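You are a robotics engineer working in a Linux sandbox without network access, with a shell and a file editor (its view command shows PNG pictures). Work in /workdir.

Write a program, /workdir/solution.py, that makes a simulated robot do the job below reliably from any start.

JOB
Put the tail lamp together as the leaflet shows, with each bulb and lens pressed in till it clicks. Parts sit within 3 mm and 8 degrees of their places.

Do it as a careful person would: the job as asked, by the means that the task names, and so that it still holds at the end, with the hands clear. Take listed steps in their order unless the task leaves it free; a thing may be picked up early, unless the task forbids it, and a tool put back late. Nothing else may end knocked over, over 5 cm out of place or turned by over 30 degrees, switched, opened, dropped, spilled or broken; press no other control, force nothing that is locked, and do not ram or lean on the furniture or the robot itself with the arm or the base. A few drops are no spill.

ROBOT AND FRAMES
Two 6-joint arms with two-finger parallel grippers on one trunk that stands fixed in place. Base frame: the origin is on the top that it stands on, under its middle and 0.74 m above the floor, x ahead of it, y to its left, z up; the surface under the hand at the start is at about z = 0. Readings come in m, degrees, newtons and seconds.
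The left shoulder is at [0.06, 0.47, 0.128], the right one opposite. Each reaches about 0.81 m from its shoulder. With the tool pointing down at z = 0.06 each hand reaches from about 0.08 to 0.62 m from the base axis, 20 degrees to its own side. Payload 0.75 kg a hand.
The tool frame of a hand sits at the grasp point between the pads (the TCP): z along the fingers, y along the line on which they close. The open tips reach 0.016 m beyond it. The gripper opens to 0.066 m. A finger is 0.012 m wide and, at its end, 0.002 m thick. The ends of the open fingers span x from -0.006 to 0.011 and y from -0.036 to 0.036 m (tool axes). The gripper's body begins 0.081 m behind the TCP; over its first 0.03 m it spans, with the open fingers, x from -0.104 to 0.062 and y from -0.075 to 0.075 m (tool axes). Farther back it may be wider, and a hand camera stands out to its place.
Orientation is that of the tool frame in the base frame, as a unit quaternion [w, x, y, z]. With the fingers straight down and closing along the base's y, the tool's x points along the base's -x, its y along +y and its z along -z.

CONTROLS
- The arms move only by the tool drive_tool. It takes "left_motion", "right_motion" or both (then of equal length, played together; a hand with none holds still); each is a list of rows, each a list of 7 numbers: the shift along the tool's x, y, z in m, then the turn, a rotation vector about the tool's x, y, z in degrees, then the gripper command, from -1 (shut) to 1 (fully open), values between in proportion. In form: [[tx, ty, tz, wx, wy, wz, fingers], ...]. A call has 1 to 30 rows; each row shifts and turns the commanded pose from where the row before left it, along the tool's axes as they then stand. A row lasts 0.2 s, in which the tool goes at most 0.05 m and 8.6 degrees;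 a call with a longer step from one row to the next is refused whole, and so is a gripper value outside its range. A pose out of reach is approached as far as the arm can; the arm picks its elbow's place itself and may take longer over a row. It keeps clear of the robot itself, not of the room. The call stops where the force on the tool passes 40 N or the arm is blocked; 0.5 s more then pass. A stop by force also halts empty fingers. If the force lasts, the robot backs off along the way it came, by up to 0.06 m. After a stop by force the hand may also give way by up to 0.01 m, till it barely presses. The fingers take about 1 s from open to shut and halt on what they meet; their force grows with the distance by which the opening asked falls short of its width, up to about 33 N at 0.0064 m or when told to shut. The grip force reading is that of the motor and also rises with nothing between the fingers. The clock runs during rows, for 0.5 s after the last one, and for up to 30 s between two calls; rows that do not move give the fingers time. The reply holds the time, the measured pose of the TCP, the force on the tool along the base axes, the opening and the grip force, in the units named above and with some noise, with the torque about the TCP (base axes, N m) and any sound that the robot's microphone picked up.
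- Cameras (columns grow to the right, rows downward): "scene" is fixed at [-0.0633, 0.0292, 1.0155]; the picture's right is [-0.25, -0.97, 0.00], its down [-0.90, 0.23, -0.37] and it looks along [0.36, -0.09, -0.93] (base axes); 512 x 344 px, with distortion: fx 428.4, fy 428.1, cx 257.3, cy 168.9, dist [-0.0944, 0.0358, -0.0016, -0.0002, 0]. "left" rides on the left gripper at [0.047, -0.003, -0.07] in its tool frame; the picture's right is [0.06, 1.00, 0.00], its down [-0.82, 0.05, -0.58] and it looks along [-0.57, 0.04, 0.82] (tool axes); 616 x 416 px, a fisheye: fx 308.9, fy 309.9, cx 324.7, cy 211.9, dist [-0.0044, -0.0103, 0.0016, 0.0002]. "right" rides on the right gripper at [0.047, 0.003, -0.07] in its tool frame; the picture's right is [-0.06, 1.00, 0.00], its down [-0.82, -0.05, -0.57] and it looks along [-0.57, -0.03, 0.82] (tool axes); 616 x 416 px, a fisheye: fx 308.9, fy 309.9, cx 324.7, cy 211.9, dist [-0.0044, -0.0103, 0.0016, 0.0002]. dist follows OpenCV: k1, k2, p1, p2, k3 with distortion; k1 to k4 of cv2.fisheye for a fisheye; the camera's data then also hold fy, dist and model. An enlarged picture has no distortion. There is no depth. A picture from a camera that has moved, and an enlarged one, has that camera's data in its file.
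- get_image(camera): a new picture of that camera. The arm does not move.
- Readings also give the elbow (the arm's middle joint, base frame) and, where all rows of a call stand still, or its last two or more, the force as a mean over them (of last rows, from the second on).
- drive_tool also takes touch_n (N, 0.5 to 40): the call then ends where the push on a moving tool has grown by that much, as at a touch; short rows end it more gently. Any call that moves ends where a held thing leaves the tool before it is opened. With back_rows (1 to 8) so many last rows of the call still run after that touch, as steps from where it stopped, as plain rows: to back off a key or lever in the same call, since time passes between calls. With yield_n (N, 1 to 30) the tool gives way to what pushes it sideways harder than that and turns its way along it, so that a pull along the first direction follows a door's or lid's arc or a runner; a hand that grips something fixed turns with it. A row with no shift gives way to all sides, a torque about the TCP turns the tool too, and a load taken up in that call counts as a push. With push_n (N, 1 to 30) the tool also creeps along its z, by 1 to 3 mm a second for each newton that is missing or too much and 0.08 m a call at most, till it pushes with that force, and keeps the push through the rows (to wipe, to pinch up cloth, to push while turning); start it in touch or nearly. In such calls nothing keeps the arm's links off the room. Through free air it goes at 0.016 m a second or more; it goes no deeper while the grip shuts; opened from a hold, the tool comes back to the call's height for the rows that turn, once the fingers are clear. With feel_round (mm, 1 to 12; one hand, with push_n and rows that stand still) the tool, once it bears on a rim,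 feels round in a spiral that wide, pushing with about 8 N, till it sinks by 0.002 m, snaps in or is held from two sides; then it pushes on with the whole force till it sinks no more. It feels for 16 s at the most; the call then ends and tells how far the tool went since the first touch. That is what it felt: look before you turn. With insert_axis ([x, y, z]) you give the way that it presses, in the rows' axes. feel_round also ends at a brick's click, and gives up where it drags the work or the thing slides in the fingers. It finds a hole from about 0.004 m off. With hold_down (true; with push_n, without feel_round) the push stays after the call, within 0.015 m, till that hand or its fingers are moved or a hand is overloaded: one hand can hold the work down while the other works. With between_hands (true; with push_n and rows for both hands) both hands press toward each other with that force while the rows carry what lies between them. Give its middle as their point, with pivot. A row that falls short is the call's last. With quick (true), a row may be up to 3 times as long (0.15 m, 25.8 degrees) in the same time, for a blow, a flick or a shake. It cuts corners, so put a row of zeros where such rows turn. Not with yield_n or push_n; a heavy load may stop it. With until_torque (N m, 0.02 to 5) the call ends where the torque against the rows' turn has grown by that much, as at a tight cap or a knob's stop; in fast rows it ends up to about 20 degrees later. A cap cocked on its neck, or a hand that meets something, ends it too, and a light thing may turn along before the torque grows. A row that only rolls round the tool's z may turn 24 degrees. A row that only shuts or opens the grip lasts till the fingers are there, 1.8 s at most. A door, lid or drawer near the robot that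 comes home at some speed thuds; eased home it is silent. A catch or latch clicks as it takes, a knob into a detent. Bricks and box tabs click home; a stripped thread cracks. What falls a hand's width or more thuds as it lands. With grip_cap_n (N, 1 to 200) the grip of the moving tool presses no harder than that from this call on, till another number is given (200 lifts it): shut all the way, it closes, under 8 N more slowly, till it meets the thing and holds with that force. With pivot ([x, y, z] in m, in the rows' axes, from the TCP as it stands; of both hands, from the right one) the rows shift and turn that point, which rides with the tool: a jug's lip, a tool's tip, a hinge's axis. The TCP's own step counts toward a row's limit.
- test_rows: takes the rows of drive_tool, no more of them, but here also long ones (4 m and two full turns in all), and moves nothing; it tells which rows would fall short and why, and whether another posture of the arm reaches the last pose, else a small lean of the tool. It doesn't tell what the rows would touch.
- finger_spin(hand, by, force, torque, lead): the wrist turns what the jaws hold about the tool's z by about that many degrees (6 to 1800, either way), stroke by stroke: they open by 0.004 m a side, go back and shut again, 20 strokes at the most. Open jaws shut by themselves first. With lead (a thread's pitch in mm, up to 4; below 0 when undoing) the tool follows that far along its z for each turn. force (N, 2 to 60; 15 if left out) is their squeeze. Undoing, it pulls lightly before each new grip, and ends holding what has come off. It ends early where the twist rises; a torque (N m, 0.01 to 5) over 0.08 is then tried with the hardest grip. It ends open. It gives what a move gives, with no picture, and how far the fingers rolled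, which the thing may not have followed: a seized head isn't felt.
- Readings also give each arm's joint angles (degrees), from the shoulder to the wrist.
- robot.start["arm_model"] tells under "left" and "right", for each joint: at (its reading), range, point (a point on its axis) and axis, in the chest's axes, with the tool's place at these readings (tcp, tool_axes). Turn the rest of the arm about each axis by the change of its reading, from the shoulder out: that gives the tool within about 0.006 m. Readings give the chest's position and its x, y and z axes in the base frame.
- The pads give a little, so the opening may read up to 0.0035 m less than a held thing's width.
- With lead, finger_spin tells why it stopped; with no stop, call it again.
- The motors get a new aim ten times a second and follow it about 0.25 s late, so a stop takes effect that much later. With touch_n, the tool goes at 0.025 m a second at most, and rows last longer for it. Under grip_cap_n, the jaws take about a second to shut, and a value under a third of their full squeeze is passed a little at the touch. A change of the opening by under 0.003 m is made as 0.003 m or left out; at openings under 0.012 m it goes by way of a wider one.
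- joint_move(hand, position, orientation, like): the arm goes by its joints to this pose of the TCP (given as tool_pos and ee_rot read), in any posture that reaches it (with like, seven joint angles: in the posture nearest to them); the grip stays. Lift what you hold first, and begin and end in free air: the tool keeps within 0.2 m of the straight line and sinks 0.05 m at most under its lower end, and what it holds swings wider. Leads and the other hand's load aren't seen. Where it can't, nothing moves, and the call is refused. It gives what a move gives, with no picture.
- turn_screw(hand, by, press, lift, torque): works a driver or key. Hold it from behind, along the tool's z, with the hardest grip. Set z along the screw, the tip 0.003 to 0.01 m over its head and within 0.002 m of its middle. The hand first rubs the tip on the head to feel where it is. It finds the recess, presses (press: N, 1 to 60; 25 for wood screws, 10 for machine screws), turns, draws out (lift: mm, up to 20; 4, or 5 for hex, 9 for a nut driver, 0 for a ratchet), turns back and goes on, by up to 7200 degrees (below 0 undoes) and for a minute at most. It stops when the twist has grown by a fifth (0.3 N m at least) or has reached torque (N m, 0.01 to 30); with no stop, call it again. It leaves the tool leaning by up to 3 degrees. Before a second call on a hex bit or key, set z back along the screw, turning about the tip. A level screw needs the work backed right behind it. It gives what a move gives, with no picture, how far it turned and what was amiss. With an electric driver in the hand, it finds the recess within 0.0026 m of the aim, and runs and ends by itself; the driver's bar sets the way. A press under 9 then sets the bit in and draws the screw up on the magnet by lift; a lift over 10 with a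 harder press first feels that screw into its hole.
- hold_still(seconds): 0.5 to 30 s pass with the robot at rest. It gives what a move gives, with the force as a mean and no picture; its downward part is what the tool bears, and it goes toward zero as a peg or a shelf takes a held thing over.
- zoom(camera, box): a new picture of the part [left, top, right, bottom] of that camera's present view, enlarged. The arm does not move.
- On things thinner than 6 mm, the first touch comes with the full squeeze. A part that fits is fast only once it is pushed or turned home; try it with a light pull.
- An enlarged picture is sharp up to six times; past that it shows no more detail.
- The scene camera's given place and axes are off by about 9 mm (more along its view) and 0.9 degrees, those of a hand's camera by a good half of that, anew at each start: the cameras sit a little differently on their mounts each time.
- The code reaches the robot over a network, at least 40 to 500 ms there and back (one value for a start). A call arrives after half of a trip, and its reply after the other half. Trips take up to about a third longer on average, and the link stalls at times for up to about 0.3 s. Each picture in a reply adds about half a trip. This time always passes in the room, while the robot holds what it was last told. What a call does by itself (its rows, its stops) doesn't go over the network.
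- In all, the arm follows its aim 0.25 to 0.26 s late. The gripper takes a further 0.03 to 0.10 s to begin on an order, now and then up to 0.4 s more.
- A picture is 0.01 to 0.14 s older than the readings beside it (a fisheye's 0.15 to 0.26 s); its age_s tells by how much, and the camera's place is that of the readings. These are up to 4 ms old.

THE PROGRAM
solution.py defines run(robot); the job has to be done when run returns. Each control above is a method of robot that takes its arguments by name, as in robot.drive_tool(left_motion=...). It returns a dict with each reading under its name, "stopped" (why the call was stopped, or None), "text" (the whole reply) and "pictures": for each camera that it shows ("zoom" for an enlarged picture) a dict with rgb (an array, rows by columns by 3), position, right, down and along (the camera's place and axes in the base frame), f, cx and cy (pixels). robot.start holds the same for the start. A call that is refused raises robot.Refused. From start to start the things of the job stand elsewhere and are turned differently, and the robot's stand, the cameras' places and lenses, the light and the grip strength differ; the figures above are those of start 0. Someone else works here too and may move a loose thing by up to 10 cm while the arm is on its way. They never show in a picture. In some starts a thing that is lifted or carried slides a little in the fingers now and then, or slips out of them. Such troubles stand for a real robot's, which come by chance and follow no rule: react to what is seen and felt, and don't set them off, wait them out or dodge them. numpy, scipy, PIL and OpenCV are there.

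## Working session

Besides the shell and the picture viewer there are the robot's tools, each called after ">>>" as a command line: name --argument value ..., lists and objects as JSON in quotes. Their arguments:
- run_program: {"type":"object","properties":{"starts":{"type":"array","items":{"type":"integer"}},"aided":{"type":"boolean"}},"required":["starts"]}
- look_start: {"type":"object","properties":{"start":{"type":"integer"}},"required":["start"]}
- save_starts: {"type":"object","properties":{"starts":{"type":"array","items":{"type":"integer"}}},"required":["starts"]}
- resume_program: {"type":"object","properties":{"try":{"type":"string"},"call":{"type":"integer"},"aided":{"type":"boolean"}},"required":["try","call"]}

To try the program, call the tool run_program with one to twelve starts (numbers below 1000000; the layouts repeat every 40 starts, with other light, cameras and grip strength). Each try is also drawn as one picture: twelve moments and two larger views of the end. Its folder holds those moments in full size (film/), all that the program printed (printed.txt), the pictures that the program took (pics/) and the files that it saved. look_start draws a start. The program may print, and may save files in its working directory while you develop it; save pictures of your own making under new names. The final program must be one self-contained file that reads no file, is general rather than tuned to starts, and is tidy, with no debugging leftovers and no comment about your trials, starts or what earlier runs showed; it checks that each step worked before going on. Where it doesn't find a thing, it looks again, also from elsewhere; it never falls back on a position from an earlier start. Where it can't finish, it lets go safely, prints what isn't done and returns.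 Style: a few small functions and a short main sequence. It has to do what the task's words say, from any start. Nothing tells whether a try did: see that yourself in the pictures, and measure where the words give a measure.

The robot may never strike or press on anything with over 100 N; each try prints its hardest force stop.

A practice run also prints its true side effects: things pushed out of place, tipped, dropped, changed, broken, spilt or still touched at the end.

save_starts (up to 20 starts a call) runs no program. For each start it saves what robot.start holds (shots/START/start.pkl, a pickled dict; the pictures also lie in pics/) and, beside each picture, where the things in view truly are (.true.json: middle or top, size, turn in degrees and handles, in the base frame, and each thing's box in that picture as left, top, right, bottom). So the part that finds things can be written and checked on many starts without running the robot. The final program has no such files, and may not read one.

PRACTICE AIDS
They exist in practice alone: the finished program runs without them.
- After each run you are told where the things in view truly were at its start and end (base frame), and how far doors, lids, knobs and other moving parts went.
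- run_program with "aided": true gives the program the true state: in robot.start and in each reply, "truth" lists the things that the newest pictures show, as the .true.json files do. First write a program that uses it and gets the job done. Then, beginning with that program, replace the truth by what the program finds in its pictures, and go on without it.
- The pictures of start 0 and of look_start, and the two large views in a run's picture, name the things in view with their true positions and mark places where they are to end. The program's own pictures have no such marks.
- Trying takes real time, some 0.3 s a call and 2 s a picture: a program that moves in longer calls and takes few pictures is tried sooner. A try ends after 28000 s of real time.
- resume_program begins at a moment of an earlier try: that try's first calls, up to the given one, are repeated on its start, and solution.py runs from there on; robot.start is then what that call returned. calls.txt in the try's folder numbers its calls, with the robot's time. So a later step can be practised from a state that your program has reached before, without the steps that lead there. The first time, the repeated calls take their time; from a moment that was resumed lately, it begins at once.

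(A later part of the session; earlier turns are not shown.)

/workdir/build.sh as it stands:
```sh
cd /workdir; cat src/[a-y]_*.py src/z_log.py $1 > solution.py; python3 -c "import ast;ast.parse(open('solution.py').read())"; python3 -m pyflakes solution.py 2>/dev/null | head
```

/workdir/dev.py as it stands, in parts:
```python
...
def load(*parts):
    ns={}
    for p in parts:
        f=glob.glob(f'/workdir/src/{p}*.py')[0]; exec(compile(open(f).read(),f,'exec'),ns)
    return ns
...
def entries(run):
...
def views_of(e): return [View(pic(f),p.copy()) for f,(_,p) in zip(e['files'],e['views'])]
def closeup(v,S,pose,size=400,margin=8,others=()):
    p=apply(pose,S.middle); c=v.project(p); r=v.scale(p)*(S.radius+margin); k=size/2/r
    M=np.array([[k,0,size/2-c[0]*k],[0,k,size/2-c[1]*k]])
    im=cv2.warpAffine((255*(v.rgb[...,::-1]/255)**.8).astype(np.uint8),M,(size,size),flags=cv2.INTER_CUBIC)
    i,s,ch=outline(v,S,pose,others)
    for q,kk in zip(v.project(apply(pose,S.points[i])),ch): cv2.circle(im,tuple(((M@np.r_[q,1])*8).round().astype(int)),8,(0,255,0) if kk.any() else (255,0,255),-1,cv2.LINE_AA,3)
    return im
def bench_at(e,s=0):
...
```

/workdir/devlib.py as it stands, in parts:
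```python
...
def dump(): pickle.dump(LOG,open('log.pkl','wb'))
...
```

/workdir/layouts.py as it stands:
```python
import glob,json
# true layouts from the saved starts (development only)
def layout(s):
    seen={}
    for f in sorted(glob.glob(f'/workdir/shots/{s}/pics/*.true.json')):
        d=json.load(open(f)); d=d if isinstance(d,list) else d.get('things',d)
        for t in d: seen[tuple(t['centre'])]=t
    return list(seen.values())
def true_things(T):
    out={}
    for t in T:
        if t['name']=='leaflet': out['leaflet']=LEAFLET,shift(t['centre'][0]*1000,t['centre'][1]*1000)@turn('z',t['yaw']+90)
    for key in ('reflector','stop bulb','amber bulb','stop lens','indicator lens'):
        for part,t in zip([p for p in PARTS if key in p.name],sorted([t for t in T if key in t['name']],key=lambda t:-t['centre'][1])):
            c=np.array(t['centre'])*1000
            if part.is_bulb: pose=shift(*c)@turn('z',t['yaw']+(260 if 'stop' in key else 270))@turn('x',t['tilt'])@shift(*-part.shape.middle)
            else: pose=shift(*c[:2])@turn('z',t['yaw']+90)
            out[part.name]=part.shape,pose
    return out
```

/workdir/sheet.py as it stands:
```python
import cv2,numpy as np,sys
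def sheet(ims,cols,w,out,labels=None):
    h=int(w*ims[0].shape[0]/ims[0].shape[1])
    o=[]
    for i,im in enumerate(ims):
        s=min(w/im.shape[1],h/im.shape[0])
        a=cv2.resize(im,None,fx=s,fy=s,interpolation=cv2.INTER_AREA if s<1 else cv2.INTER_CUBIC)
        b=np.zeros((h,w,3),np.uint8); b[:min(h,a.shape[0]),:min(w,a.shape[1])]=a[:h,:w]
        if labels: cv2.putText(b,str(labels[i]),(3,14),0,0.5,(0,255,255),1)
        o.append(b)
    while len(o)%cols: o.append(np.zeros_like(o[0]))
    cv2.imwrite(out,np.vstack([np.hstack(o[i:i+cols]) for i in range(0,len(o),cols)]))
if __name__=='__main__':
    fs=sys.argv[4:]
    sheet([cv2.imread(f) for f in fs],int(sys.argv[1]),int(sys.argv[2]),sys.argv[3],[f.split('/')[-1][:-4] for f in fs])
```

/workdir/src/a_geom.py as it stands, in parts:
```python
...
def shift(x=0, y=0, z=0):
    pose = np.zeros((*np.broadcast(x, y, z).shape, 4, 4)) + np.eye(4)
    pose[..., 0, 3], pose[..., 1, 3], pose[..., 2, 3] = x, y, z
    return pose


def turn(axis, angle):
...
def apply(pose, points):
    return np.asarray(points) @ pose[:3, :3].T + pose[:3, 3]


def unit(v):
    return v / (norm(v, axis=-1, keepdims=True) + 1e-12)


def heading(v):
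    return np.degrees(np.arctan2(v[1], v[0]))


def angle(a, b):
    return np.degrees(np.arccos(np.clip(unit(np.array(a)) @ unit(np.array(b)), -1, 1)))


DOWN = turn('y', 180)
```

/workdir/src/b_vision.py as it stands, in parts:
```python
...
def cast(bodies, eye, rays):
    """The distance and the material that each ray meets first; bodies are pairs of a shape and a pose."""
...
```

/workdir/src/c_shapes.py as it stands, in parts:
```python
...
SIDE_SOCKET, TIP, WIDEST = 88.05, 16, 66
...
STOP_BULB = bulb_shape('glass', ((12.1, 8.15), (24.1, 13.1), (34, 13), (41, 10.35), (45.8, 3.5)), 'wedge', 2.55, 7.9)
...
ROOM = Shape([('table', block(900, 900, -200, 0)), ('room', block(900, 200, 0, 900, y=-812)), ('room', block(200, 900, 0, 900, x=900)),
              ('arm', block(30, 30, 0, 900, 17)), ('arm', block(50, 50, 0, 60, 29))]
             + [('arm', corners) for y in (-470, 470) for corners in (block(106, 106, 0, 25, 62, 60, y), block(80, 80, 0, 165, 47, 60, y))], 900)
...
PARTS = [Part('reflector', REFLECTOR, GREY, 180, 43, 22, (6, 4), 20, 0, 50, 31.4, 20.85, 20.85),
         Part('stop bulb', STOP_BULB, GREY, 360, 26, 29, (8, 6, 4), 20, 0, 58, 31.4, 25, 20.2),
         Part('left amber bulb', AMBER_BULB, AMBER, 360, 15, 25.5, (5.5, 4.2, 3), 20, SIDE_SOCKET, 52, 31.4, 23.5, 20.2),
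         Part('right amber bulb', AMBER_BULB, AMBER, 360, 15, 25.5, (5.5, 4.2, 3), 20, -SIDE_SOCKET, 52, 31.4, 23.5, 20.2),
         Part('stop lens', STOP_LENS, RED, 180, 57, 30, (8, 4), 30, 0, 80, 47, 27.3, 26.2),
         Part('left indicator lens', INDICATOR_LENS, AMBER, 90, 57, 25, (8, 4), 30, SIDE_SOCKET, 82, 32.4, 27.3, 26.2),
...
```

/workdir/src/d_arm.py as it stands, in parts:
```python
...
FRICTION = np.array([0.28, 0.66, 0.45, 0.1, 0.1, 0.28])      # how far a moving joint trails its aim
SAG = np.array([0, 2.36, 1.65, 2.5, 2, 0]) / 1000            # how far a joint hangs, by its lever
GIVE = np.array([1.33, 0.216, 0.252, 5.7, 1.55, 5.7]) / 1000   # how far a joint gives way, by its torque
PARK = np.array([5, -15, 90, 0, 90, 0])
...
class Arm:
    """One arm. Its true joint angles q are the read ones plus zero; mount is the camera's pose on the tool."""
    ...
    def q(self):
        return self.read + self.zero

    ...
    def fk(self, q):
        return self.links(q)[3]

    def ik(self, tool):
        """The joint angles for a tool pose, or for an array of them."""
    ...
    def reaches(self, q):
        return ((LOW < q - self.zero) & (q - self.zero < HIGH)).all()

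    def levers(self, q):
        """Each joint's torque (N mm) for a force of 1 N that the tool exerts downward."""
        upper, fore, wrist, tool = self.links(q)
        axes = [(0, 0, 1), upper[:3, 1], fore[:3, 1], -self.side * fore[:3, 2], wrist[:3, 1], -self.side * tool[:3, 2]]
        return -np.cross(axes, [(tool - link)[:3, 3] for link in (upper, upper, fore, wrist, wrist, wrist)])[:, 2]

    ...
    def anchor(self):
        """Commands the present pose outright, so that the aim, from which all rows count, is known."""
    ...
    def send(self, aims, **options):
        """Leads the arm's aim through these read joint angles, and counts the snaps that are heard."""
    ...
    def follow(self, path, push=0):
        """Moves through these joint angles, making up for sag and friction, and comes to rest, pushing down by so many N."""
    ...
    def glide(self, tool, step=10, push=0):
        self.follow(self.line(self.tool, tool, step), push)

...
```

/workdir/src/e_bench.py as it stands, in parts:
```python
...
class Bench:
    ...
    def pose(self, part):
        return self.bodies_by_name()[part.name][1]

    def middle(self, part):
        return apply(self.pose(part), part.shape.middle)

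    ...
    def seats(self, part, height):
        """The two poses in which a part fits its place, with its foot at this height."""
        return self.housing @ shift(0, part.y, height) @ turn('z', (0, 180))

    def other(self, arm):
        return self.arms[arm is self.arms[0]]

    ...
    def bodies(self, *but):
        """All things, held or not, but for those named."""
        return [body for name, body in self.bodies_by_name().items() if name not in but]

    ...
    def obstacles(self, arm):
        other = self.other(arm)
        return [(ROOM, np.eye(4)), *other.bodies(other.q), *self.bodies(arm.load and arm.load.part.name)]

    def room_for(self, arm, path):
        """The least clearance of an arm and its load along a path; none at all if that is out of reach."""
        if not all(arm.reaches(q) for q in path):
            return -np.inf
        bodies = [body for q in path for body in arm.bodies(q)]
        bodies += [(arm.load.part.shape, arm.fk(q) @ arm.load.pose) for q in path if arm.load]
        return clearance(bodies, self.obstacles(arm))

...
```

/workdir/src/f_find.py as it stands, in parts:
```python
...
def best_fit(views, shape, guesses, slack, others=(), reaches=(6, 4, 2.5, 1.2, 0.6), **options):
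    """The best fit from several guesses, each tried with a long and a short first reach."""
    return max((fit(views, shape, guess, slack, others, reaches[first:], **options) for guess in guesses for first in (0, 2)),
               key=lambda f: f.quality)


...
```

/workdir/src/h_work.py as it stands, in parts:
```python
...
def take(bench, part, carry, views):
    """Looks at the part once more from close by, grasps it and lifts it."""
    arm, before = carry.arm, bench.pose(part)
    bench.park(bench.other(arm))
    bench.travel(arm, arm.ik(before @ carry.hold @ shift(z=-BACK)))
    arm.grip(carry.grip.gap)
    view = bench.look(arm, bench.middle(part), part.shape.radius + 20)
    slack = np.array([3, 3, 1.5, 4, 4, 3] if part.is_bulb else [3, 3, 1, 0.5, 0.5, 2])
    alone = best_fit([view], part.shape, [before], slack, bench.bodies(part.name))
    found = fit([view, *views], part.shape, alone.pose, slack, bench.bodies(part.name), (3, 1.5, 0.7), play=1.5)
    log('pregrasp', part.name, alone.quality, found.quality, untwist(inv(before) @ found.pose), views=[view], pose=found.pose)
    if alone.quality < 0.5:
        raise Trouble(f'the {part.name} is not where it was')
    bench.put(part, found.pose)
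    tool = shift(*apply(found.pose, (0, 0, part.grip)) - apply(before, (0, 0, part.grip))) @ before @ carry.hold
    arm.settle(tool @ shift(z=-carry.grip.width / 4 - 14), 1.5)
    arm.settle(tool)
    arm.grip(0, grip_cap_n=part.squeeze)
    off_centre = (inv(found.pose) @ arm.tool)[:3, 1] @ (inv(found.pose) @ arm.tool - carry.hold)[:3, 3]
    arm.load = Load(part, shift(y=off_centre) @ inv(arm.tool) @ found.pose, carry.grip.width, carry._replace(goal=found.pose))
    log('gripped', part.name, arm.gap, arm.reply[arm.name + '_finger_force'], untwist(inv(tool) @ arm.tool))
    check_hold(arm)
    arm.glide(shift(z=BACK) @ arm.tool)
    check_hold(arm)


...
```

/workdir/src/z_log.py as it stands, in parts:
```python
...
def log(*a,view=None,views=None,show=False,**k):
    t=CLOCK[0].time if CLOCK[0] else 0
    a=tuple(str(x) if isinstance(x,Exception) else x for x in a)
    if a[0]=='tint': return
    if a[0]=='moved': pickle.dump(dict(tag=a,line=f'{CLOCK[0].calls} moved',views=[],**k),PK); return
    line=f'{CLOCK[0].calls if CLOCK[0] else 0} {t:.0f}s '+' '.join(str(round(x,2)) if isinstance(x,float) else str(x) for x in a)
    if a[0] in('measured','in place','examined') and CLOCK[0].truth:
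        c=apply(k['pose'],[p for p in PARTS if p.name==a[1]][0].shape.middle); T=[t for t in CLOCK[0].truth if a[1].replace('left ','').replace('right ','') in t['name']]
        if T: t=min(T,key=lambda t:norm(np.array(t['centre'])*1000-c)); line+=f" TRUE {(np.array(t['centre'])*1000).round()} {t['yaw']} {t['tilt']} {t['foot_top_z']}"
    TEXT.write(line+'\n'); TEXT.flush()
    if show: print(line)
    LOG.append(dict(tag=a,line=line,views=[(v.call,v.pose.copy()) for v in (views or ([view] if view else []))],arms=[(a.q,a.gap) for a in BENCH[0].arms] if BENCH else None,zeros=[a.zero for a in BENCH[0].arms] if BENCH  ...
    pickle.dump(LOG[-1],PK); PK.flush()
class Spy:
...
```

```bash
cd /workdir && cat > t36.py <<'E'
import os; os.environ['PARTS']='a b c d e f g'
from dev import *
L=[e for e in entries('021_start6') if e['tag'][0]=='moved']
A=Arm.__new__(Arm); A.side=1
np.set_printoptions(precision=2,suppress=True,linewidth=200,sign=' ')
n=0
for e in L[38:75]:
    if e['tag'][1]=='left':
        lag=FRICTION*e['drag']
        print(e['line'][:4],'drag',e['drag'].round().astype(int),'err',e['read']-e['goal'],'trim',np.where(e['drag']>0,*e['trim'])[:5],'pos',(A.fk(e['read'])-A.fk(e['goal']))[:3,3].round(1))
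E
python3 t36.py; sed -n 40,50p runs/021_start6/calls.txt
```

```text
41 m drag [ 1 -1  1  1 -1  1] err [ 0.02 -0.38  1.5  -0.06 -0.5  -0.1 ] trim [-0.06  0.21 -0.8   0.04  0.34] pos [-1.1  2.2 -4. ]
42 m drag [ 0  1 -1  1 -1  1] err [ 0.02  0.05 -0.7  -0.05  0.5  -0.1 ] trim [ 0.    0.    0.    0.08  0.69] pos [ 0.1 -0.3  3.2]
43 m drag [ 0  1 -1  1  1  1] err [ 0.03 -0.4   0.26 -0.05 -0.01 -0.09] trim [ 0.    0.    0.    0.08  0.  ] pos [-0.4  0.5  2.6]
44 m drag [ 1 -1  1  1 -1  1] err [ 0.01  0.22 -0.24 -0.16  0.07 -0.13] trim [-0.07  0.48 -0.8   0.08  0.69] pos [ 0.6 -0.1 -0.9]
45 m drag [ 1 -1  1  1 -1  1] err [ 0.1   0.02  1.65  0.1  -1.1   0.23] trim [-0.08  0.32 -0.63  0.19  0.64] pos [-1.5  0.1 -8.7]
46 m drag [ 1 -1  1  1 -1  1] err [-0.04  0.4   0.33  0.1  -0.16 -0.03] trim [-0.15  0.31 -0.8   0.12  0.8 ] pos [-0.1  0.4 -5.6]
47 m drag [ 1 -1  1  1 -1  1] err [-0.24 -0.51  1.46 -0.05 -0.84 -0.25] trim [-0.12  0.03 -0.8   0.05  0.8 ] pos [ 1.8  2.1 -2.5]
48 m drag [ 1  1 -1  1 -1  1] err [-0.07 -0.17 -0.21 -0.16  0.44  0.02] trim [ 0.05  0.    0.    0.09  0.8 ] pos [ 0.7  1.4  2.8]
49 m drag [ 1  1 -1  1  1  0] err [-0.07  0.51 -0.41  0.05  0.05 -0.06] trim [ 0.05  0.    0.    0.09  0.  ] pos [ 0.9 -0.5 -2.9]
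50 m drag [ 1  1 -1 -1  1  1] err [-0.03 -0.39  1.18 -0.05 -0.69 -0.04] trim [ 0.  0.  0.  0.  0.] pos [ 0.3  0.5 -2.2]
51 m drag [ 1 -1  1  1 -1  1] err [ 0.17  0.52  0.2  -0.05 -0.1   0.16] trim [ 0.  0.  0.  0.  0.] pos [-1.4 -0.4 -6.1]
52 m drag [ 1 -1  1  1 -1  1] err [-0.03 -0.17  0.77 -0.1  -0.39  0.07] trim [-0.12 -0.36 -0.14  0.04  0.07] pos [ 0.3  1.  -2.3]
53 m drag [ 1 -1  1  1 -1  1] err [-0.08 -0.24  1.41  0.05 -1.02  0.16] trim [-0.09 -0.24 -0.68  0.11  0.35] pos [ 0.4  0.6 -5. ]
54 m drag [ 1 -1  1  1 -1  1] err [-0.03 -0.26  0.27  0.1   0.04 -0.25] trim [-0.04 -0.08 -0.8   0.07  0.8 ] pos [-0.4  0.8  1.1]
55 m drag [ 0  0  1 -1 -1  1] err [-0.04  0.03  0.97  0.15 -0.54 -0.25] trim [-0.02  0.1  -0.8   0.    0.78] pos [-0.5  0.8 -5.3]
56 m drag [ 0  1 -1 -1  1  1] err [-0.03 -0.62  0.83  0.   -0.21  0.31] trim [-0.02  0.    0.    0.    0.  ] pos [-0.4  1.5  1.8]
57 m drag [ 1 -1  1  1 -1  1] err [ 0.05  0.19  0.67  0.05 -0.45 -0.06] trim [-0.02  0.1  -0.8   0.    0.78] pos [-0.7 -0.  -5.3]
58 m drag [ 1 -1  1  1 -1  1] err [-0.07  0.03  1.55  0.05 -1.17 -0.18] trim [-0.05 -0.03 -0.8  -0.03  0.8 ] pos [ 0.4  0.5 -8.3]
59 m drag [ 1 -1  1  1 -1  1] err [-0.05  0.07 -0.08 -0.1  -0.04  0.28] trim [-0.   -0.05 -0.8  -0.07  0.8 ] pos [ 0.9  0.1 -0.2]
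60 m drag [ 1 -1  1  1 -1  1] err [ 0.04 -0.43  1.37  0.05 -1.05 -0.19] trim [ 0.03 -0.1  -0.74  0.01  0.8 ] pos [-0.5 -0.1 -2.9]
61 m drag [ 0  1 -1 -1  0  1] err [ 0.08 -0.22  0.26 -0.16  0.01  0.06] trim [ 0.  0.  0.  0.  0.] pos [-0.5  0.6  0.8]
62 m drag [-1  1 -1  1  1 -1] err [ 0.07 -0.45  0.21 -0.05  0.08  0.06] trim [ 0.    0.    0.   -0.03  0.  ] pos [-0.8  0.6  3.3]
63 m drag [ 1 -1  1  1 -1  1] err [-0.08 -0.01  1.45 -0.01 -0.93  0.03] trim [ 0.01  0.2  -0.8  -0.03  0.8 ] pos [ 0.4  1.1 -7.5]
64 m drag [ 1 -1  1  1 -1  1] err [ 0.22  0.29  0.73 -0.31 -0.66  0.29] trim [ 0.06  0.21 -0.8  -0.03  0.8 ] pos [-0.8 -0.7 -6.6]
65 m drag [ 1 -1  1  1 -1  1] err [ 0.08  0.52 -0.68 -0.06  0.52 -0.04] trim [-0.09  0.01 -0.8   0.19  0.8 ] pos [-0.5 -0.3 -1.6]
66 m drag [ 1 -1  1  1 -1  1] err [-0.04 -0.92  1.1   0.06 -0.53 -0.15] trim [-0.15 -0.36 -0.32  0.23  0.44] pos [-0.3  1.1  3.3]
67 m drag [ 0  1  1 -1 -1  1] err [ 0.02 -0.13  0.17  0.   -0.03 -0.09] trim [-0.12  0.   -0.8   0.    0.8 ] pos [-0.3  0.2  0.4]
68 m drag [ 0  1 -1  0  1  1] err [-0.01 -0.35  0.61 -0.    0.    0.1 ] trim [ 0.  0.  0.  0.  0.] pos [-0.6  1.5  0.3]
69 m drag [ 1  1 -1  0  1  1] err [-0.07 -1.6   2.66 -0.11 -1.11 -0.1 ] trim [ 0.  0.  0.  0.  0.] pos [-0.1  2.6  2.2]
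70 m drag [ 1 -1  1  1 -1  1] err [-0.08  0.44  0.64 -0.   -0.57 -0.08] trim [ 0.  0.  0.  0.  0.] pos [ 0.8  0.2 -7.7]
71 m drag [ 1 -1  1  0 -1  1] err [ 0.   -0.34  0.69 -0.1  -0.14  0.22] trim [ 0.04 -0.31 -0.45  0.    0.4 ] pos [-0.3  1.4 -0.2]
72 m drag [ 0 -1  1  1 -1 -1] err [-0.    0.35  0.11  0.1  -0.15  0.01] trim [ 0.   -0.07 -0.8   0.01  0.5 ] pos [-0.2 -0.3 -4. ]
73 m drag [ 0 -1  1 -1 -1  0] err [-0.   -0.75  0.95 -0.1  -0.51 -0.02] trim [ 0.04 -0.32 -0.8   0.    0.6 ] pos [-0.   0.9  2.4]
74 m drag [ 0  1  1  1 -1  0] err [-0.02 -0.21 -0.07 -0.05  0.38 -0.02] trim [ 0.04  0.   -0.8  -0.07  0.8 ] pos [-0.2  1.2  2.4]
75 m drag [ 0  1 -1  1  1  0] err [ 0.03 -0.52  0.7  -0.05 -0.07  0.02] trim [ 0.04  0.    0.   -0.07  0.  ] pos [-0.8  1.4  1.5]
76 m drag [-1 -1  1  1 -1 -1] err [ 0.06 -0.09  1.58 -0.   -0.98  0.06] trim [ 0.    0.21 -0.8  -0.07  0.8 ] pos [-1.   0.5 -7.3]
77 m drag [-1 -1  1  0 -1 -1] err [ 0.01  0.08  0.97  0.1  -0.49  0.03] trim [-0.04  0.27 -0.8  -0.07  0.8 ] pos [-0.9  0.6 -5.8]
40 67.5 s drive_tool
41 69.6 s drive_tool
42 71.2 s drive_tool
43 72.6 s drive_tool
44 74.8 s drive_tool
45 76.9 s drive_tool
46 79.1 s drive_tool
47 81.2 s drive_tool
48 82.8 s drive_tool
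49 84.1 s drive_tool
50 85.9 s drive_tool
```

```bash
cd /workdir && cat exp_land.py | head -70; cat runs/011_start0/printed.txt | head -30 | cut -c1-200; ls runs | head -20
```

```text
exec(open('/workdir/layouts.py').read())
def run(robot):
    robot=Spy(robot); bench=Bench(robot); truth=robot.start.get('truth'); log('truth',data=truth)
    for arm in bench.arms:
        arm.anchor(); arm.follow([np.r_[arm.q[0],PARK[1:5],arm.q[5]],PARK]); calibrate_mount(bench,arm)
    for x,y in product((100,400),(-340,0,340)): log('tile',x,y,view=bench.look(None,np.array((x,y,0)),230))
    log('whole',view=bench.look(None,np.array((480,0,0)),400))
    v=bench.look(None,np.array((280,0,0)),300); f=find_fixture(v,HOUSING,shift(280,0),150,range(-21,22,3),LEVEL,2); log('scene housing',f.quality,untwist(f.pose),view=v,pose=f.pose)
    bench.things=true_things(truth if isinstance(truth,list) else truth['things']); bench.things['housing']=HOUSING,levelled(f.pose)
    calibrate(bench); bench.things['rack']=RACK,bench.housing@shift(-91,246)
    rng=np.random.default_rng(1)
    for arm in bench.arms:
        for lean in (0,55):
            tools=bench.housing@shift(0,0,130)@turn('z',range(0,360,15))@turn('y',lean)@DOWN
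            c=strain(arm,tools,66)
            try:
                tool=next(tools[k] for k in np.argsort(c) if bench.room_for(arm,[arm.ik(tools[k])])>25)
                bench.travel(arm,arm.ik(tool)); log('landing',arm.name,lean)
                for k in range(14):
                    if k%7==0: d=rng.normal(0,3,3)+(0,0,30)
                    elif k%7==1: d=d-(0,0,30)
                    else: d=d+rng.normal(0,1.5,3)
                    arm.glide(shift(*d)@tool)
            except (Trouble,StopIteration) as e: log('trouble',e)
        bench.park(arm)
left hand would fall short: row 29, 30 (row 29: the arm would meet the robot's body; short by 0.01 m and 2.0 degrees; no clear posture reaches the last pose from here; it does with the tool turned by 
right hand would fall short: row 28, 29, 30 (row 28: the arm would meet the robot's body; short by 0.011 m and 2.0 degrees; no clear posture reaches the last pose from here) ['stopped', 'text', 'right
002_start1
004_start0
005_start0
006_start0
007_start0
007_start40
007_start80
008_start0
008_start11
008_start18
008_start5
009_start0
009_start1
009_start10
009_start11
009_start2
009_start3
009_start4
009_start5
009_start6
```

```bash
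cd /workdir && cat > exp2.py <<'E'

def run(robot):
    robot = Spy(robot)
    bench = Bench(robot); rng=np.random.default_rng(1); res={}
    for arm in bench.arms:
        arm.anchor(); arm.follow([np.r_[arm.q[0], PARK[1:5], arm.q[5]], PARK])
    fast=[12,12,8,4,0,0]; slow=[12,12,8,5,3,2,1,.5,0,0]; crawl=[12,12,8,6,4.5,3.5,2.8,2.2,1.7,1.2,.8,.5,.25,.1,0,0]
    P={'fast ret':(fast,1,[0]),'fast':(fast,1,[]),'slow':(slow,1,[]),'slow .6':(slow,.6,[]),'slow 0':(slow,0,[]),'slow ret':(slow,1,[.7,.35,0]),
       'crawl':(crawl,1,[]),'crawl ret':(crawl,1,[.8,.6,.3,0]),'degauss':(fast,.5,[-1.3,1.2,-1.1,1,-.9,.8,-.7,.6,-.5,.4,0]),'slow hold':(slow+[0]*6,1,[])}
    for arm in bench.arms:
        s=arm.side
        for x,y,yaw,lean in ((315,-30,0,0),(300,58,0,0),(250,240,40,0)):
            T=shift(x,y*s,100)@turn('z',-yaw*s)@turn('y',-lean)@DOWN
            arm.follow([arm.ik(shift(z=60)@T)]); arm.glide(T)
            g=arm.ik(T); sg=np.clip((g-arm.ik(shift(z=5)@T))/.1,-1,1)*FRICTION
            aim=lambda h:(lambda q:q-SAG*arm.levers(q))(arm.ik(shift(z=h)@T))
            for name,(hs,c,tail) in P.items():
                for k in range(5):
                    arm.send([aim(hs[0])-sg,aim(hs[0])-sg]+[aim(h)+c*sg for h in hs[1:]]+[aim(0)+t*sg for t in tail])
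                    res.setdefault((arm.name,round(g[2]),name),[]).append(np.r_[arm.q-g,(arm.tool-T)[:3,3]])
        arm.glide(shift(z=80)@arm.tool); arm.follow([PARK])
    pickle.dump(res,open('res.pkl','wb'))
E
sh build.sh exp2.py; cat > t36.py <<'E'
import pickle,numpy as np,sys,glob
np.set_printoptions(precision=2,suppress=True,linewidth=200,sign=' ')
S={}
for run in glob.glob('runs/'+sys.argv[1]+'_*'):
    for (a,q3,n),v in pickle.load(open(run+'/res.pkl','rb')).items(): S.setdefault((q3,n),[]).append(np.array(v))
for (q3,n),V in S.items():
    V=np.array(V); print(q3,n.ljust(10),'mean',V.mean((0,1))[[1,2,4]],'between',V.mean(1).std(0)[[1,2,4]],'within',np.sqrt(V.var(1,ddof=1).mean(0))[[1,2,4,6,7,8]])
E
```

```text
(no output)
```

>>> run_program --starts '[12,6]' --aided true

```text
start 12: the program ran to its end; ended at 1084 s after 320 calls; force stops 0; side effects: none; picture: runs/022_start12/film.png
truly, at the start (base frame, m): lamp reflector middle [0.026, 0.178, 0.013], turned -54.0 degrees; stop bulb middle [0.424, 0.056, 0.013], turned -41.0 degrees; amber bulb middle [0.405, -0.114, 0.008], turned 23.0 degrees; stop lens middle [0.332, -0.296, 0.023], turned 24.0 degrees; indicator lens middle [0.128, -0.15, 0.02], turned -59.0 degrees; indicator lens middle [0.299, -0.186, 0.02], turned 19.0 degrees; leaflet middle [0.574, 0.03, 0.133], turned -90.0 degrees
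truly, at the end (base frame, m): lamp reflector middle [0.026, 0.178, 0.013], turned -54.0 degrees; stop bulb middle [0.424, 0.056, 0.013], turned -41.0 degrees; amber bulb middle [0.492, 0.297, 0.008], turned 75.0 degrees; amber bulb middle [0.405, -0.114, 0.008], turned 23.0 degrees; stop lens middle [0.251, -0.275, 0.023], turned 21.0 degrees; indicator lens middle [0.128, -0.15, 0.02], turned -59.0 degrees; indicator lens middle [0.299, -0.186, 0.02], turned 19.0 degrees

start 6: the program ran to its end; ended at 1088 s after 320 calls; force stops 0; side effects: none; picture: runs/022_start6/film.png
truly, at the start (base frame, m): lamp reflector middle [0.404, -0.013, 0.013], turned 151.0 degrees; stop bulb middle [0.15, 0.165, 0.013], turned 176.0 degrees; amber bulb middle [0.336, 0.317, 0.008], turned 126.0 degrees; amber bulb middle [0.364, 0.212, 0.008], turned 16.0 degrees; stop lens middle [0.12, -0.066, 0.023], turned -114.0 degrees; indicator lens middle [0.273, -0.278, 0.02], turned 162.0 degrees; indicator lens middle [0.403, -0.243, 0.02], turned 160.0 degrees; leaflet middle [0.576, 0.036, 0.133], turned -89.0 degrees
truly, at the end (base frame, m): lamp reflector middle [0.404, -0.013, 0.013], turned 151.0 degrees; stop bulb middle [0.15, 0.165, 0.013], turned 176.0 degrees; amber bulb middle [0.336, 0.317, 0.008], turned 126.0 degrees; amber bulb middle [0.364, 0.212, 0.008], turned 16.0 degrees; stop lens middle [0.12, -0.066, 0.023], turned -114.0 degrees; indicator lens middle [0.273, -0.278, 0.02], turned 162.0 degrees; indicator lens middle [0.403, -0.243, 0.02], turned 160.0 degrees
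```

```bash
cd /workdir && python3 t36.py 022
```

```text
40 fast ret   mean [ 0.06  0.3  -0.18] between [ 0.07  0.18  0.21] within [ 0.2   0.42  0.28  0.57  0.91  2.41]
40 fast       mean [ 0.16 -0.16  0.25] between [ 0.13  0.27  0.19] within [ 0.15  0.32  0.21  0.4   0.51  2.09]
40 slow       mean [ 0.13 -0.14  0.21] between [ 0.05  0.12  0.12] within [ 0.12  0.46  0.35  0.36  0.4   2.09]
40 slow .6    mean [ 0.18 -0.3   0.29] between [ 0.09  0.27  0.25] within [ 0.16  0.36  0.26  0.34  0.38  2.77]
40 slow 0     mean [ 0.24 -0.54  0.33] between [ 0.16  0.08  0.11] within [ 0.12  0.25  0.16  0.2   0.3   1.82]
40 slow ret   mean [ 0.04  0.44 -0.26] between [ 0.15  0.18  0.07] within [ 0.13  0.18  0.22  0.46  0.6   1.41]
40 crawl      mean [-0.14  0.34  0.09] between [ 0.1   0.24  0.14] within [ 0.11  0.39  0.29  0.4   0.41  2.13]
40 crawl ret  mean [-0.18  0.42  0.12] between [ 0.13  0.15  0.07] within [ 0.17  0.38  0.28  0.34  0.8   2.21]
40 degauss    mean [-0.07  0.28  0.3 ] between [ 0.05  0.05  0.1 ] within [ 0.15  0.41  0.29  0.38  0.63  2.3 ]
40 slow hold  mean [-0.36  0.37  0.29] between [ 0.05  0.18  0.12] within [ 0.19  0.42  0.32  0.28  0.42  1.89]
78 fast ret   mean [-0.43  0.19  0.49] between [ 0.09  0.05  0.07] within [ 0.09  0.16  0.18  0.34  0.53  0.58]
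78 fast       mean [-0.4   0.21  0.36] between [ 0.03  0.05  0.03] within [ 0.13  0.23  0.18  0.31  0.5   0.81]
78 slow       mean [-0.33  0.16  0.35] between [ 0.09  0.04  0.08] within [ 0.13  0.13  0.17  0.22  0.33  0.79]
78 slow .6    mean [-0.53 -0.05  0.37] between [ 0.04  0.08  0.1 ] within [ 0.1   0.19  0.23  0.28  0.44  0.75]
78 slow 0     mean [-0.67 -0.53  0.62] between [ 0.05  0.05  0.09] within [ 0.07  0.2   0.23  0.26  0.31  1.1 ]
78 slow ret   mean [-0.35  0.15  0.43] between [ 0.08  0.08  0.15] within [ 0.11  0.17  0.2   0.53  0.9   0.7 ]
78 crawl      mean [-0.31  0.31  0.11] between [ 0.08  0.07  0.02] within [ 0.15  0.17  0.19  0.27  0.38  0.72]
78 crawl ret  mean [-0.2   0.22  0.22] between [ 0.11  0.08  0.09] within [ 0.11  0.16  0.18  0.39  0.62  0.54]
78 degauss    mean [-0.59  0.43 -0.1 ] between [ 0.05  0.12  0.18] within [ 0.09  0.23  0.24  0.51  0.82  1.25]
78 slow hold  mean [-0.33  0.56 -0.2 ] between [ 0.15  0.14  0.11] within [ 0.11  0.19  0.2   0.22  0.41  0.91]
122 fast ret   mean [-0.19  0.3   0.07] between [ 0.02  0.06  0.15] within [ 0.1   0.11  0.15  0.47  0.72  0.61]
122 fast       mean [-0.14  0.29  0.04] between [ 0.08  0.02  0.03] within [ 0.13  0.11  0.13  0.38  0.39  0.5 ]
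122 slow       mean [-0.06  0.19  0.04] between [ 0.07  0.05  0.16] within [ 0.09  0.13  0.16  0.36  0.34  0.38]
122 slow .6    mean [-0.4  -0.01  0.05] between [ 0.05  0.06  0.11] within [ 0.1   0.15  0.19  0.36  0.24  0.45]
122 slow 0     mean [-0.78 -0.41  0.21] between [ 0.07  0.04  0.11] within [ 0.08  0.1   0.1   0.32  0.32  0.41]
122 slow ret   mean [-0.08  0.01  0.06] between [ 0.06  0.04  0.03] within [ 0.08  0.11  0.13  0.47  0.44  0.49]
122 crawl      mean [ 0.06 -0.02 -0.05] between [ 0.05  0.04  0.05] within [ 0.09  0.11  0.09  0.25  0.4   0.31]
122 crawl ret  mean [ 0.2  -0.08 -0.2 ] between [ 0.07  0.03  0.04] within [ 0.09  0.1   0.11  0.59  0.6   0.46]
122 degauss    mean [-0.17 -0.09 -0.29] between [ 0.04  0.11  0.06] within [ 0.08  0.12  0.14  0.49  0.76  0.49]
122 slow hold  mean [ 0.17 -0.   -0.26] between [ 0.06  0.04  0.05] within [ 0.11  0.13  0.14  0.29  0.4   0.44]
```

```bash
cd /workdir && cat > exp2.py <<'E'

def follow(self, path, push=0):
    aims, last = [], self.q
    for q in path:
        self.drag, last = np.clip(self.drag + (q - last) / self.soft, -1, 1), q
        lag = FRICTION * self.drag + np.where(self.drag > 0, *self.trim) * abs(self.drag)
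        aims.append(q - self.zero + (GIVE * push - SAG) * self.levers(q) + lag + self.bias)
    self.send(aims + [aims[-1]])
Arm.follow=follow; Arm.bias=np.zeros(6); Arm.soft=.1
def miss(self,tool): return apply(self.tool, (0, 0, TIP)) - apply(tool, (0, 0, TIP))
def settle2(self, tool, way, tolerance, kind, gain, least):
    goal = self.ik(tool)
    run_up = goal - self.ik(shift(*-8 * way) @ tool)
    run_up = np.copysign(np.maximum(abs(run_up), least), run_up)
    for n in range(5):
        if kind=='back' or n==0: self.follow([goal - run_up * k for k in (1, 0.6, 0.3, .1, 0)])
        elif kind=='small': self.follow([goal])
        elif kind=='integ': self.send([self.aim+gain*(goal-self.q)]*2)
        if norm(miss(self,tool)*(1,1,.2)) < tolerance: break
        if kind=='small': self.trim = np.clip(self.trim + gain * np.maximum([self.drag, -self.drag], 0) * (goal - self.q), -0.8, 0.8)
        else: self.bias = self.bias + gain*(goal-self.q)

def run(robot):
    robot = Spy(robot)
    bench = Bench(robot); rng=np.random.default_rng(1); res={}
    for arm in bench.arms:
        arm.anchor(); arm.follow([np.r_[arm.q[0], PARK[1:5], arm.q[5]], PARK])
    for arm in bench.arms:
        s=arm.side
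        for x,y,yaw,lean in ((315,-30,0,0),(315,58,90,50),(265,20,0,0),(380,240,40,0),(215,90,90,35)):
            T=shift(x,y*s,135)@turn('z',-yaw*s)@turn('y',-lean)@DOWN
            if not arm.reaches(arm.ik(T)): print('no',x,y); continue
            arm.follow([arm.ik(shift(z=40)@T)])
            for method in (('small',.25,0),('back',.6,.5),('back',.6,(.5,0,0,.5,0,.5)),('back',.4,(.3,0,0,0,0,0)),('integ',.7,0)):
                arm.trim[:]=0; arm.bias=np.zeros(6)
                for k in range(3):
                    G=shift(*rng.uniform(-2,2,3))@T; c=robot.calls
                    settle2(arm,G,np.array([0,0,-1.]),.6,*method); o=miss(arm,G)
                    n=robot.calls-c
                    H=shift(z=-5)@G
                    dq=arm.ik(H)-arm.ik(G)
                    arm.send([arm.aim+dq*f for f in (.3,.6,.85,1,1)])
                    res.setdefault(method,[]).append((n,o,miss(arm,H),arm.name,x,y))
                    arm.glide(shift(z=4)@G)
        arm.follow([PARK])
    pickle.dump(res,open('res.pkl','wb'))
    for m,r in res.items():
        print(m,'calls',np.mean([x[0] for x in r]).round(1),'settled',np.sqrt(np.mean([x[1]**2 for x in r],0)).round(2).tolist(),'after',np.sqrt(np.mean([x[2]**2 for x in r],0)).round(2).tolist())
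E
sh build.sh exp2.py
```

```text
(no output)
```

>>> run_program --starts '[12,6]' --aided true

```text
start 12: the program ran to its end; ended at 1247 s after 775 calls; force stops 0; side effects: none; picture: runs/023_start12/film.png
truly, at the start (base frame, m): lamp reflector middle [0.026, 0.178, 0.013], turned -54.0 degrees; stop bulb middle [0.424, 0.056, 0.013], turned -41.0 degrees; amber bulb middle [0.405, -0.114, 0.008], turned 23.0 degrees; stop lens middle [0.332, -0.296, 0.023], turned 24.0 degrees; indicator lens middle [0.128, -0.15, 0.02], turned -59.0 degrees; indicator lens middle [0.299, -0.186, 0.02], turned 19.0 degrees; leaflet middle [0.574, 0.03, 0.133], turned -90.0 degrees
truly, at the end (base frame, m): lamp reflector middle [0.026, 0.178, 0.013], turned -54.0 degrees; stop bulb middle [0.424, 0.056, 0.013], turned -41.0 degrees; amber bulb middle [0.492, 0.297, 0.008], turned 75.0 degrees; amber bulb middle [0.405, -0.114, 0.008], turned 23.0 degrees; stop lens middle [0.332, -0.296, 0.023], turned 24.0 degrees; indicator lens middle [0.128, -0.15, 0.02], turned -59.0 degrees; indicator lens middle [0.299, -0.186, 0.02], turned 19.0 degrees
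('small', 0.25, 0) calls 3.6 settled [0.36, 0.39, 1.0] after [1.2, 1.56, 3.53]
('back', 0.6, 0.5) calls 2.4 settled [0.4, 0.23, 1.08] after [0.66, 0.33, 1.18]
('back', 0.6, (0.5, 0, 0, 0.5, 0, 0.5)) calls 2.2 settled [0.29, 0.33, 1.2] after [0.35, 0.51, 1.39]
('back', 0.4, (0.3, 0, 0, 0, 0, 0)) calls 3.2 settled [0.35, 0.4, 0.91] after [0.42, 0.36, 1.19]
('integ', 0.7, 0) calls 4.0 settled [0.8, 0.89, 2.64] after [0.86, 1.12, 1.96]

start 6: the program ran to its end; ended at 1482 s after 900 calls; force stops 0; side effects: none; picture: runs/023_start6/film.png
truly, at the start (base frame, m): lamp reflector middle [0.404, -0.013, 0.013], turned 151.0 degrees; stop bulb middle [0.15, 0.165, 0.013], turned 176.0 degrees; amber bulb middle [0.336, 0.317, 0.008], turned 126.0 degrees; amber bulb middle [0.364, 0.212, 0.008], turned 16.0 degrees; stop lens middle [0.12, -0.066, 0.023], turned -114.0 degrees; indicator lens middle [0.273, -0.278, 0.02], turned 162.0 degrees; indicator lens middle [0.403, -0.243, 0.02], turned 160.0 degrees; leaflet middle [0.576, 0.036, 0.133], turned -89.0 degrees
truly, at the end (base frame, m): lamp reflector middle [0.404, -0.013, 0.013], turned 151.0 degrees; stop bulb middle [0.15, 0.165, 0.013], turned 176.0 degrees; amber bulb middle [0.336, 0.317, 0.008], turned 126.0 degrees; amber bulb middle [0.364, 0.212, 0.008], turned 16.0 degrees; stop lens middle [0.12, -0.066, 0.023], turned -114.0 degrees; indicator lens middle [0.273, -0.278, 0.02], turned 162.0 degrees; indicator lens middle [0.403, -0.243, 0.02], turned 160.0 degrees
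('small', 0.25, 0) calls 3.8 settled [0.91, 0.63, 0.92] after [1.23, 1.24, 4.56]
('back', 0.6, 0.5) calls 4.0 settled [0.68, 0.63, 1.26] after [0.56, 0.61, 1.1]
('back', 0.6, (0.5, 0, 0, 0.5, 0, 0.5)) calls 3.6 settled [0.6, 0.58, 1.24] after [0.89, 0.62, 1.13]
('back', 0.4, (0.3, 0, 0, 0, 0, 0)) calls 3.6 settled [0.82, 0.57, 0.84] after [0.67, 0.7, 0.99]
('integ', 0.7, 0) calls 4.4 settled [0.85, 1.1, 1.99] after [1.09, 0.97, 2.62]
```

```bash
cd /workdir && cat > t33.py <<'E'
import os; os.environ['PARTS']='a b c d e f g h'
from dev import *
L=entries('020_start3')
i=[k for k,e in enumerate(L) if e['tag'][0]=='TROUBLE'][0]
b=bench_at(L[i]); a=b.arms[0]; print(a.q.round(),a.tool.round(2),a.gap,a.zero)
print([ (e['line'],e['goal'].round()) for e in L[i-4:i] if e['tag'][0]=='moved'])
for s,T in a.bodies(a.q,27):
    for k,pl in enumerate(ROOM.planes): 
        P=apply(T,np.vstack([s.corners,s.points])); d=(pl[:,:3]@P.T+pl[:,3:]).max(0)
        if d.min()<40: print(k,d.min().round(1),P[d.argmin()],apply(inv(T),P[d.argmin()]))
for run,name in (('020_start5','right amber bulb'),('020_start6','right amber bulb'),('020_start7','stop bulb')):
    L=entries(run); e=[e for e in L if e['tag'][0]=='measured' and e['tag'][1]==name][0]
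    b=bench_at(e); part=[p for p in PARTS if p.name==name][0]
    k=int(np.argmin([norm(a.tool[:3,3]-b.middle(part)) for a in b.arms])); arm=b.arms[k]; o=b.other(arm)
    point=b.seats(part,35)[0][:3,3]; print(run,arm.name,arm.q.round(),point,arm.tool[:3,2])
    sight = unit(apply(o.mount, (0, -27, 100)) - o.mount[:3, 3])
    for distance in (140,180,230):
        n=np.zeros(4,int); ways=[]
        for yaw, lean, side in product(range(0, 360, 15), range(-60, 61, 10), (-20, 0, 20)):
            tool = turn('z', yaw) @ turn('x', side) @ turn('y', lean) @ DOWN
            way = tool[:3, :3] @ sight
            q = o.ik(shift(*point - apply(tool, o.mount[:3, 3] + sight * distance)) @ tool)
            if o.reaches(q) and way[2] < -0.3:
                n[0]+=1
                if cast(b.obstacles(o), point - way * distance, way[None])[0] < distance - 8: continue
                n[1]+=1
                if o.fk(q)[2,3]<60: continue
                n[2]+=1
                if b.room_for(o,[q])>16: n[3]+=1; ways.append(round(angle(way,(0,0,-1))))
        print(distance,n,sorted(ways)[::max(1,len(ways)//8)])
E
python3 t33.py
```

```text
[ 40.  -9. 149.  23.  58.  38.] [[ -0.88  -0.23  -0.41 135.  ]
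 [ -0.21   0.97  -0.09 320.96]
 [  0.42   0.01  -0.91  23.9 ]
 [  0.     0.     0.     1.  ]] 26.9 [ 0.89  0.4  -0.38 -3.34 -0.42 -0.72]
[('197 moved', array([ 38., -11., 148.,  25.,  61.,  38.])), ('198 moved', array([ 38., -11., 148.,  25.,  61.,  38.]))]
0 8.1 [134.45 305.32   8.08] [ -2.9 -15.2  16. ]
7 24.8 [122.82 347.72  42.54] [ 13.01  28.93 -14.33]
8 3.1 [100.98 393.6  116.92] [ 54.  79. -77.]
020_start5 right [  65.    9.  127. -119.   19.  -47.] [317.94 -61.45  35.  ] [ 0.59  0.58 -0.57]
140 [291 249 230   0] []
180 [265 229 229 135] [19, 21, 27, 29, 35, 40, 50, 60, 70]
230 [231 209 209 178] [19, 22, 28, 30, 36, 43, 52, 61, 71]
020_start6 left [ 56.  27.  92.  48.  30. 112.] [312.64 -55.88  35.  ] [ 0.02 -0.71 -0.71]
140 [572 435 435  40] [20, 29, 37, 60, 70, 70, 71, 72]
180 [484 363 363 156] [19, 21, 27, 35, 40, 50, 53, 62, 72]
230 [405 319 319 240] [19, 21, 27, 30, 36, 43, 50, 60]
020_start7 right [ 54.  45.  54.  29. 102.  56.] [267.24 -20.65  35.  ] [-0.58  0.01 -0.82]
140 [365 227 210   0] []
180 [318 175 175  10] [29, 37, 37, 41, 44, 44, 45, 45, 60, 71]
230 [278 162 162  44] [24, 31, 41, 43, 45, 52, 60, 62, 70]
```

```bash
cd /workdir && cat > t33.py <<'E'
import os; os.environ['PARTS']='a b c d e f g h'
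from dev import *
ims=[]
L=entries('020_start7')
for e in L:
    if e['tag'][0] in('examined','pregrasp') and e['tag'][1]=='stop bulb' and int(e['line'].split()[0]) in (108,130,133):
        V=views_of(e)
        for v in V:
            im=closeup(v,STOP_BULB,e['pose'],380,6); cv2.putText(im,e['line'][:40],(5,15),0,.5,(255,255,255)); ims.append(im)
        if len(V)>1:
            for roll in range(0,180,15):
                f=best_fit(V,STOP_BULB,[e['pose']@turn('z',roll)],np.array([5,5,5,15,15,8])); print(roll,round(f.quality,2),round(heading(f.pose[2])),apply(f.pose,STOP_BULB.middle).round(1),end='; ')
            print()
while len(ims)%3: ims.append(ims[0]*0)
cv2.imwrite('v/a.png',np.vstack([np.hstack(ims[i:i+3]) for i in range(0,len(ims),3)]))
E
python3 t33.py
```

```text
0 0.89 -56 [ 126.7 -102.8   12.6]; 15 0.87 -57 [ 126.6 -102.8   12.5]; 30 0.76 -76 [ 126.7 -102.9   13.2]; 45 0.71 -94 [ 126.8 -102.9   13.5]; 60 0.76 -125 [ 126.5 -102.9   12.5]; 75 0.73 -136 [ 126.7 -102.8   12.2]; 90 0.7 -138 [ 126.7 -102.8   12.7]; 105 0.73 -168 [ 126.4 -102.9   12.9]; 120 0.74 -178 [ 126.8 -102.9   13. ]; 135 0.81 162 [ 126.7 -102.9   12.9]; 150 0.8 156 [ 126.5 -102.9   12.7]; 165 0.89 124 [ 126.7 -102.8   12.6]; 
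0 0.81 -9 [ 354.3 -245.3   14.4]; 15 0.84 -27 [ 354.4 -245.3   14.5]; 30 0.89 -34 [ 354.3 -245.3   14.4]; 45 0.88 -36 [ 354.2 -245.4   15. ]; 60 0.79 -70 [ 354.3 -245.3   14.7]; 75 0.8 -69 [ 354.3 -245.3   14.8]; 90 0.77 -72 [ 354.3 -245.3   14.6]; 105 0.71 -113 [ 354.4 -245.3   14.4]; 120 0.71 -113 [ 354.4 -245.4   14.5]; 135 0.69 -143 [ 354.3 -245.3   15.3]; 150 0.69 -147 [ 354.4 -245.2   14.8]; 165 0.75 -178 [ 354.3 -245.4   14.2]; 
```

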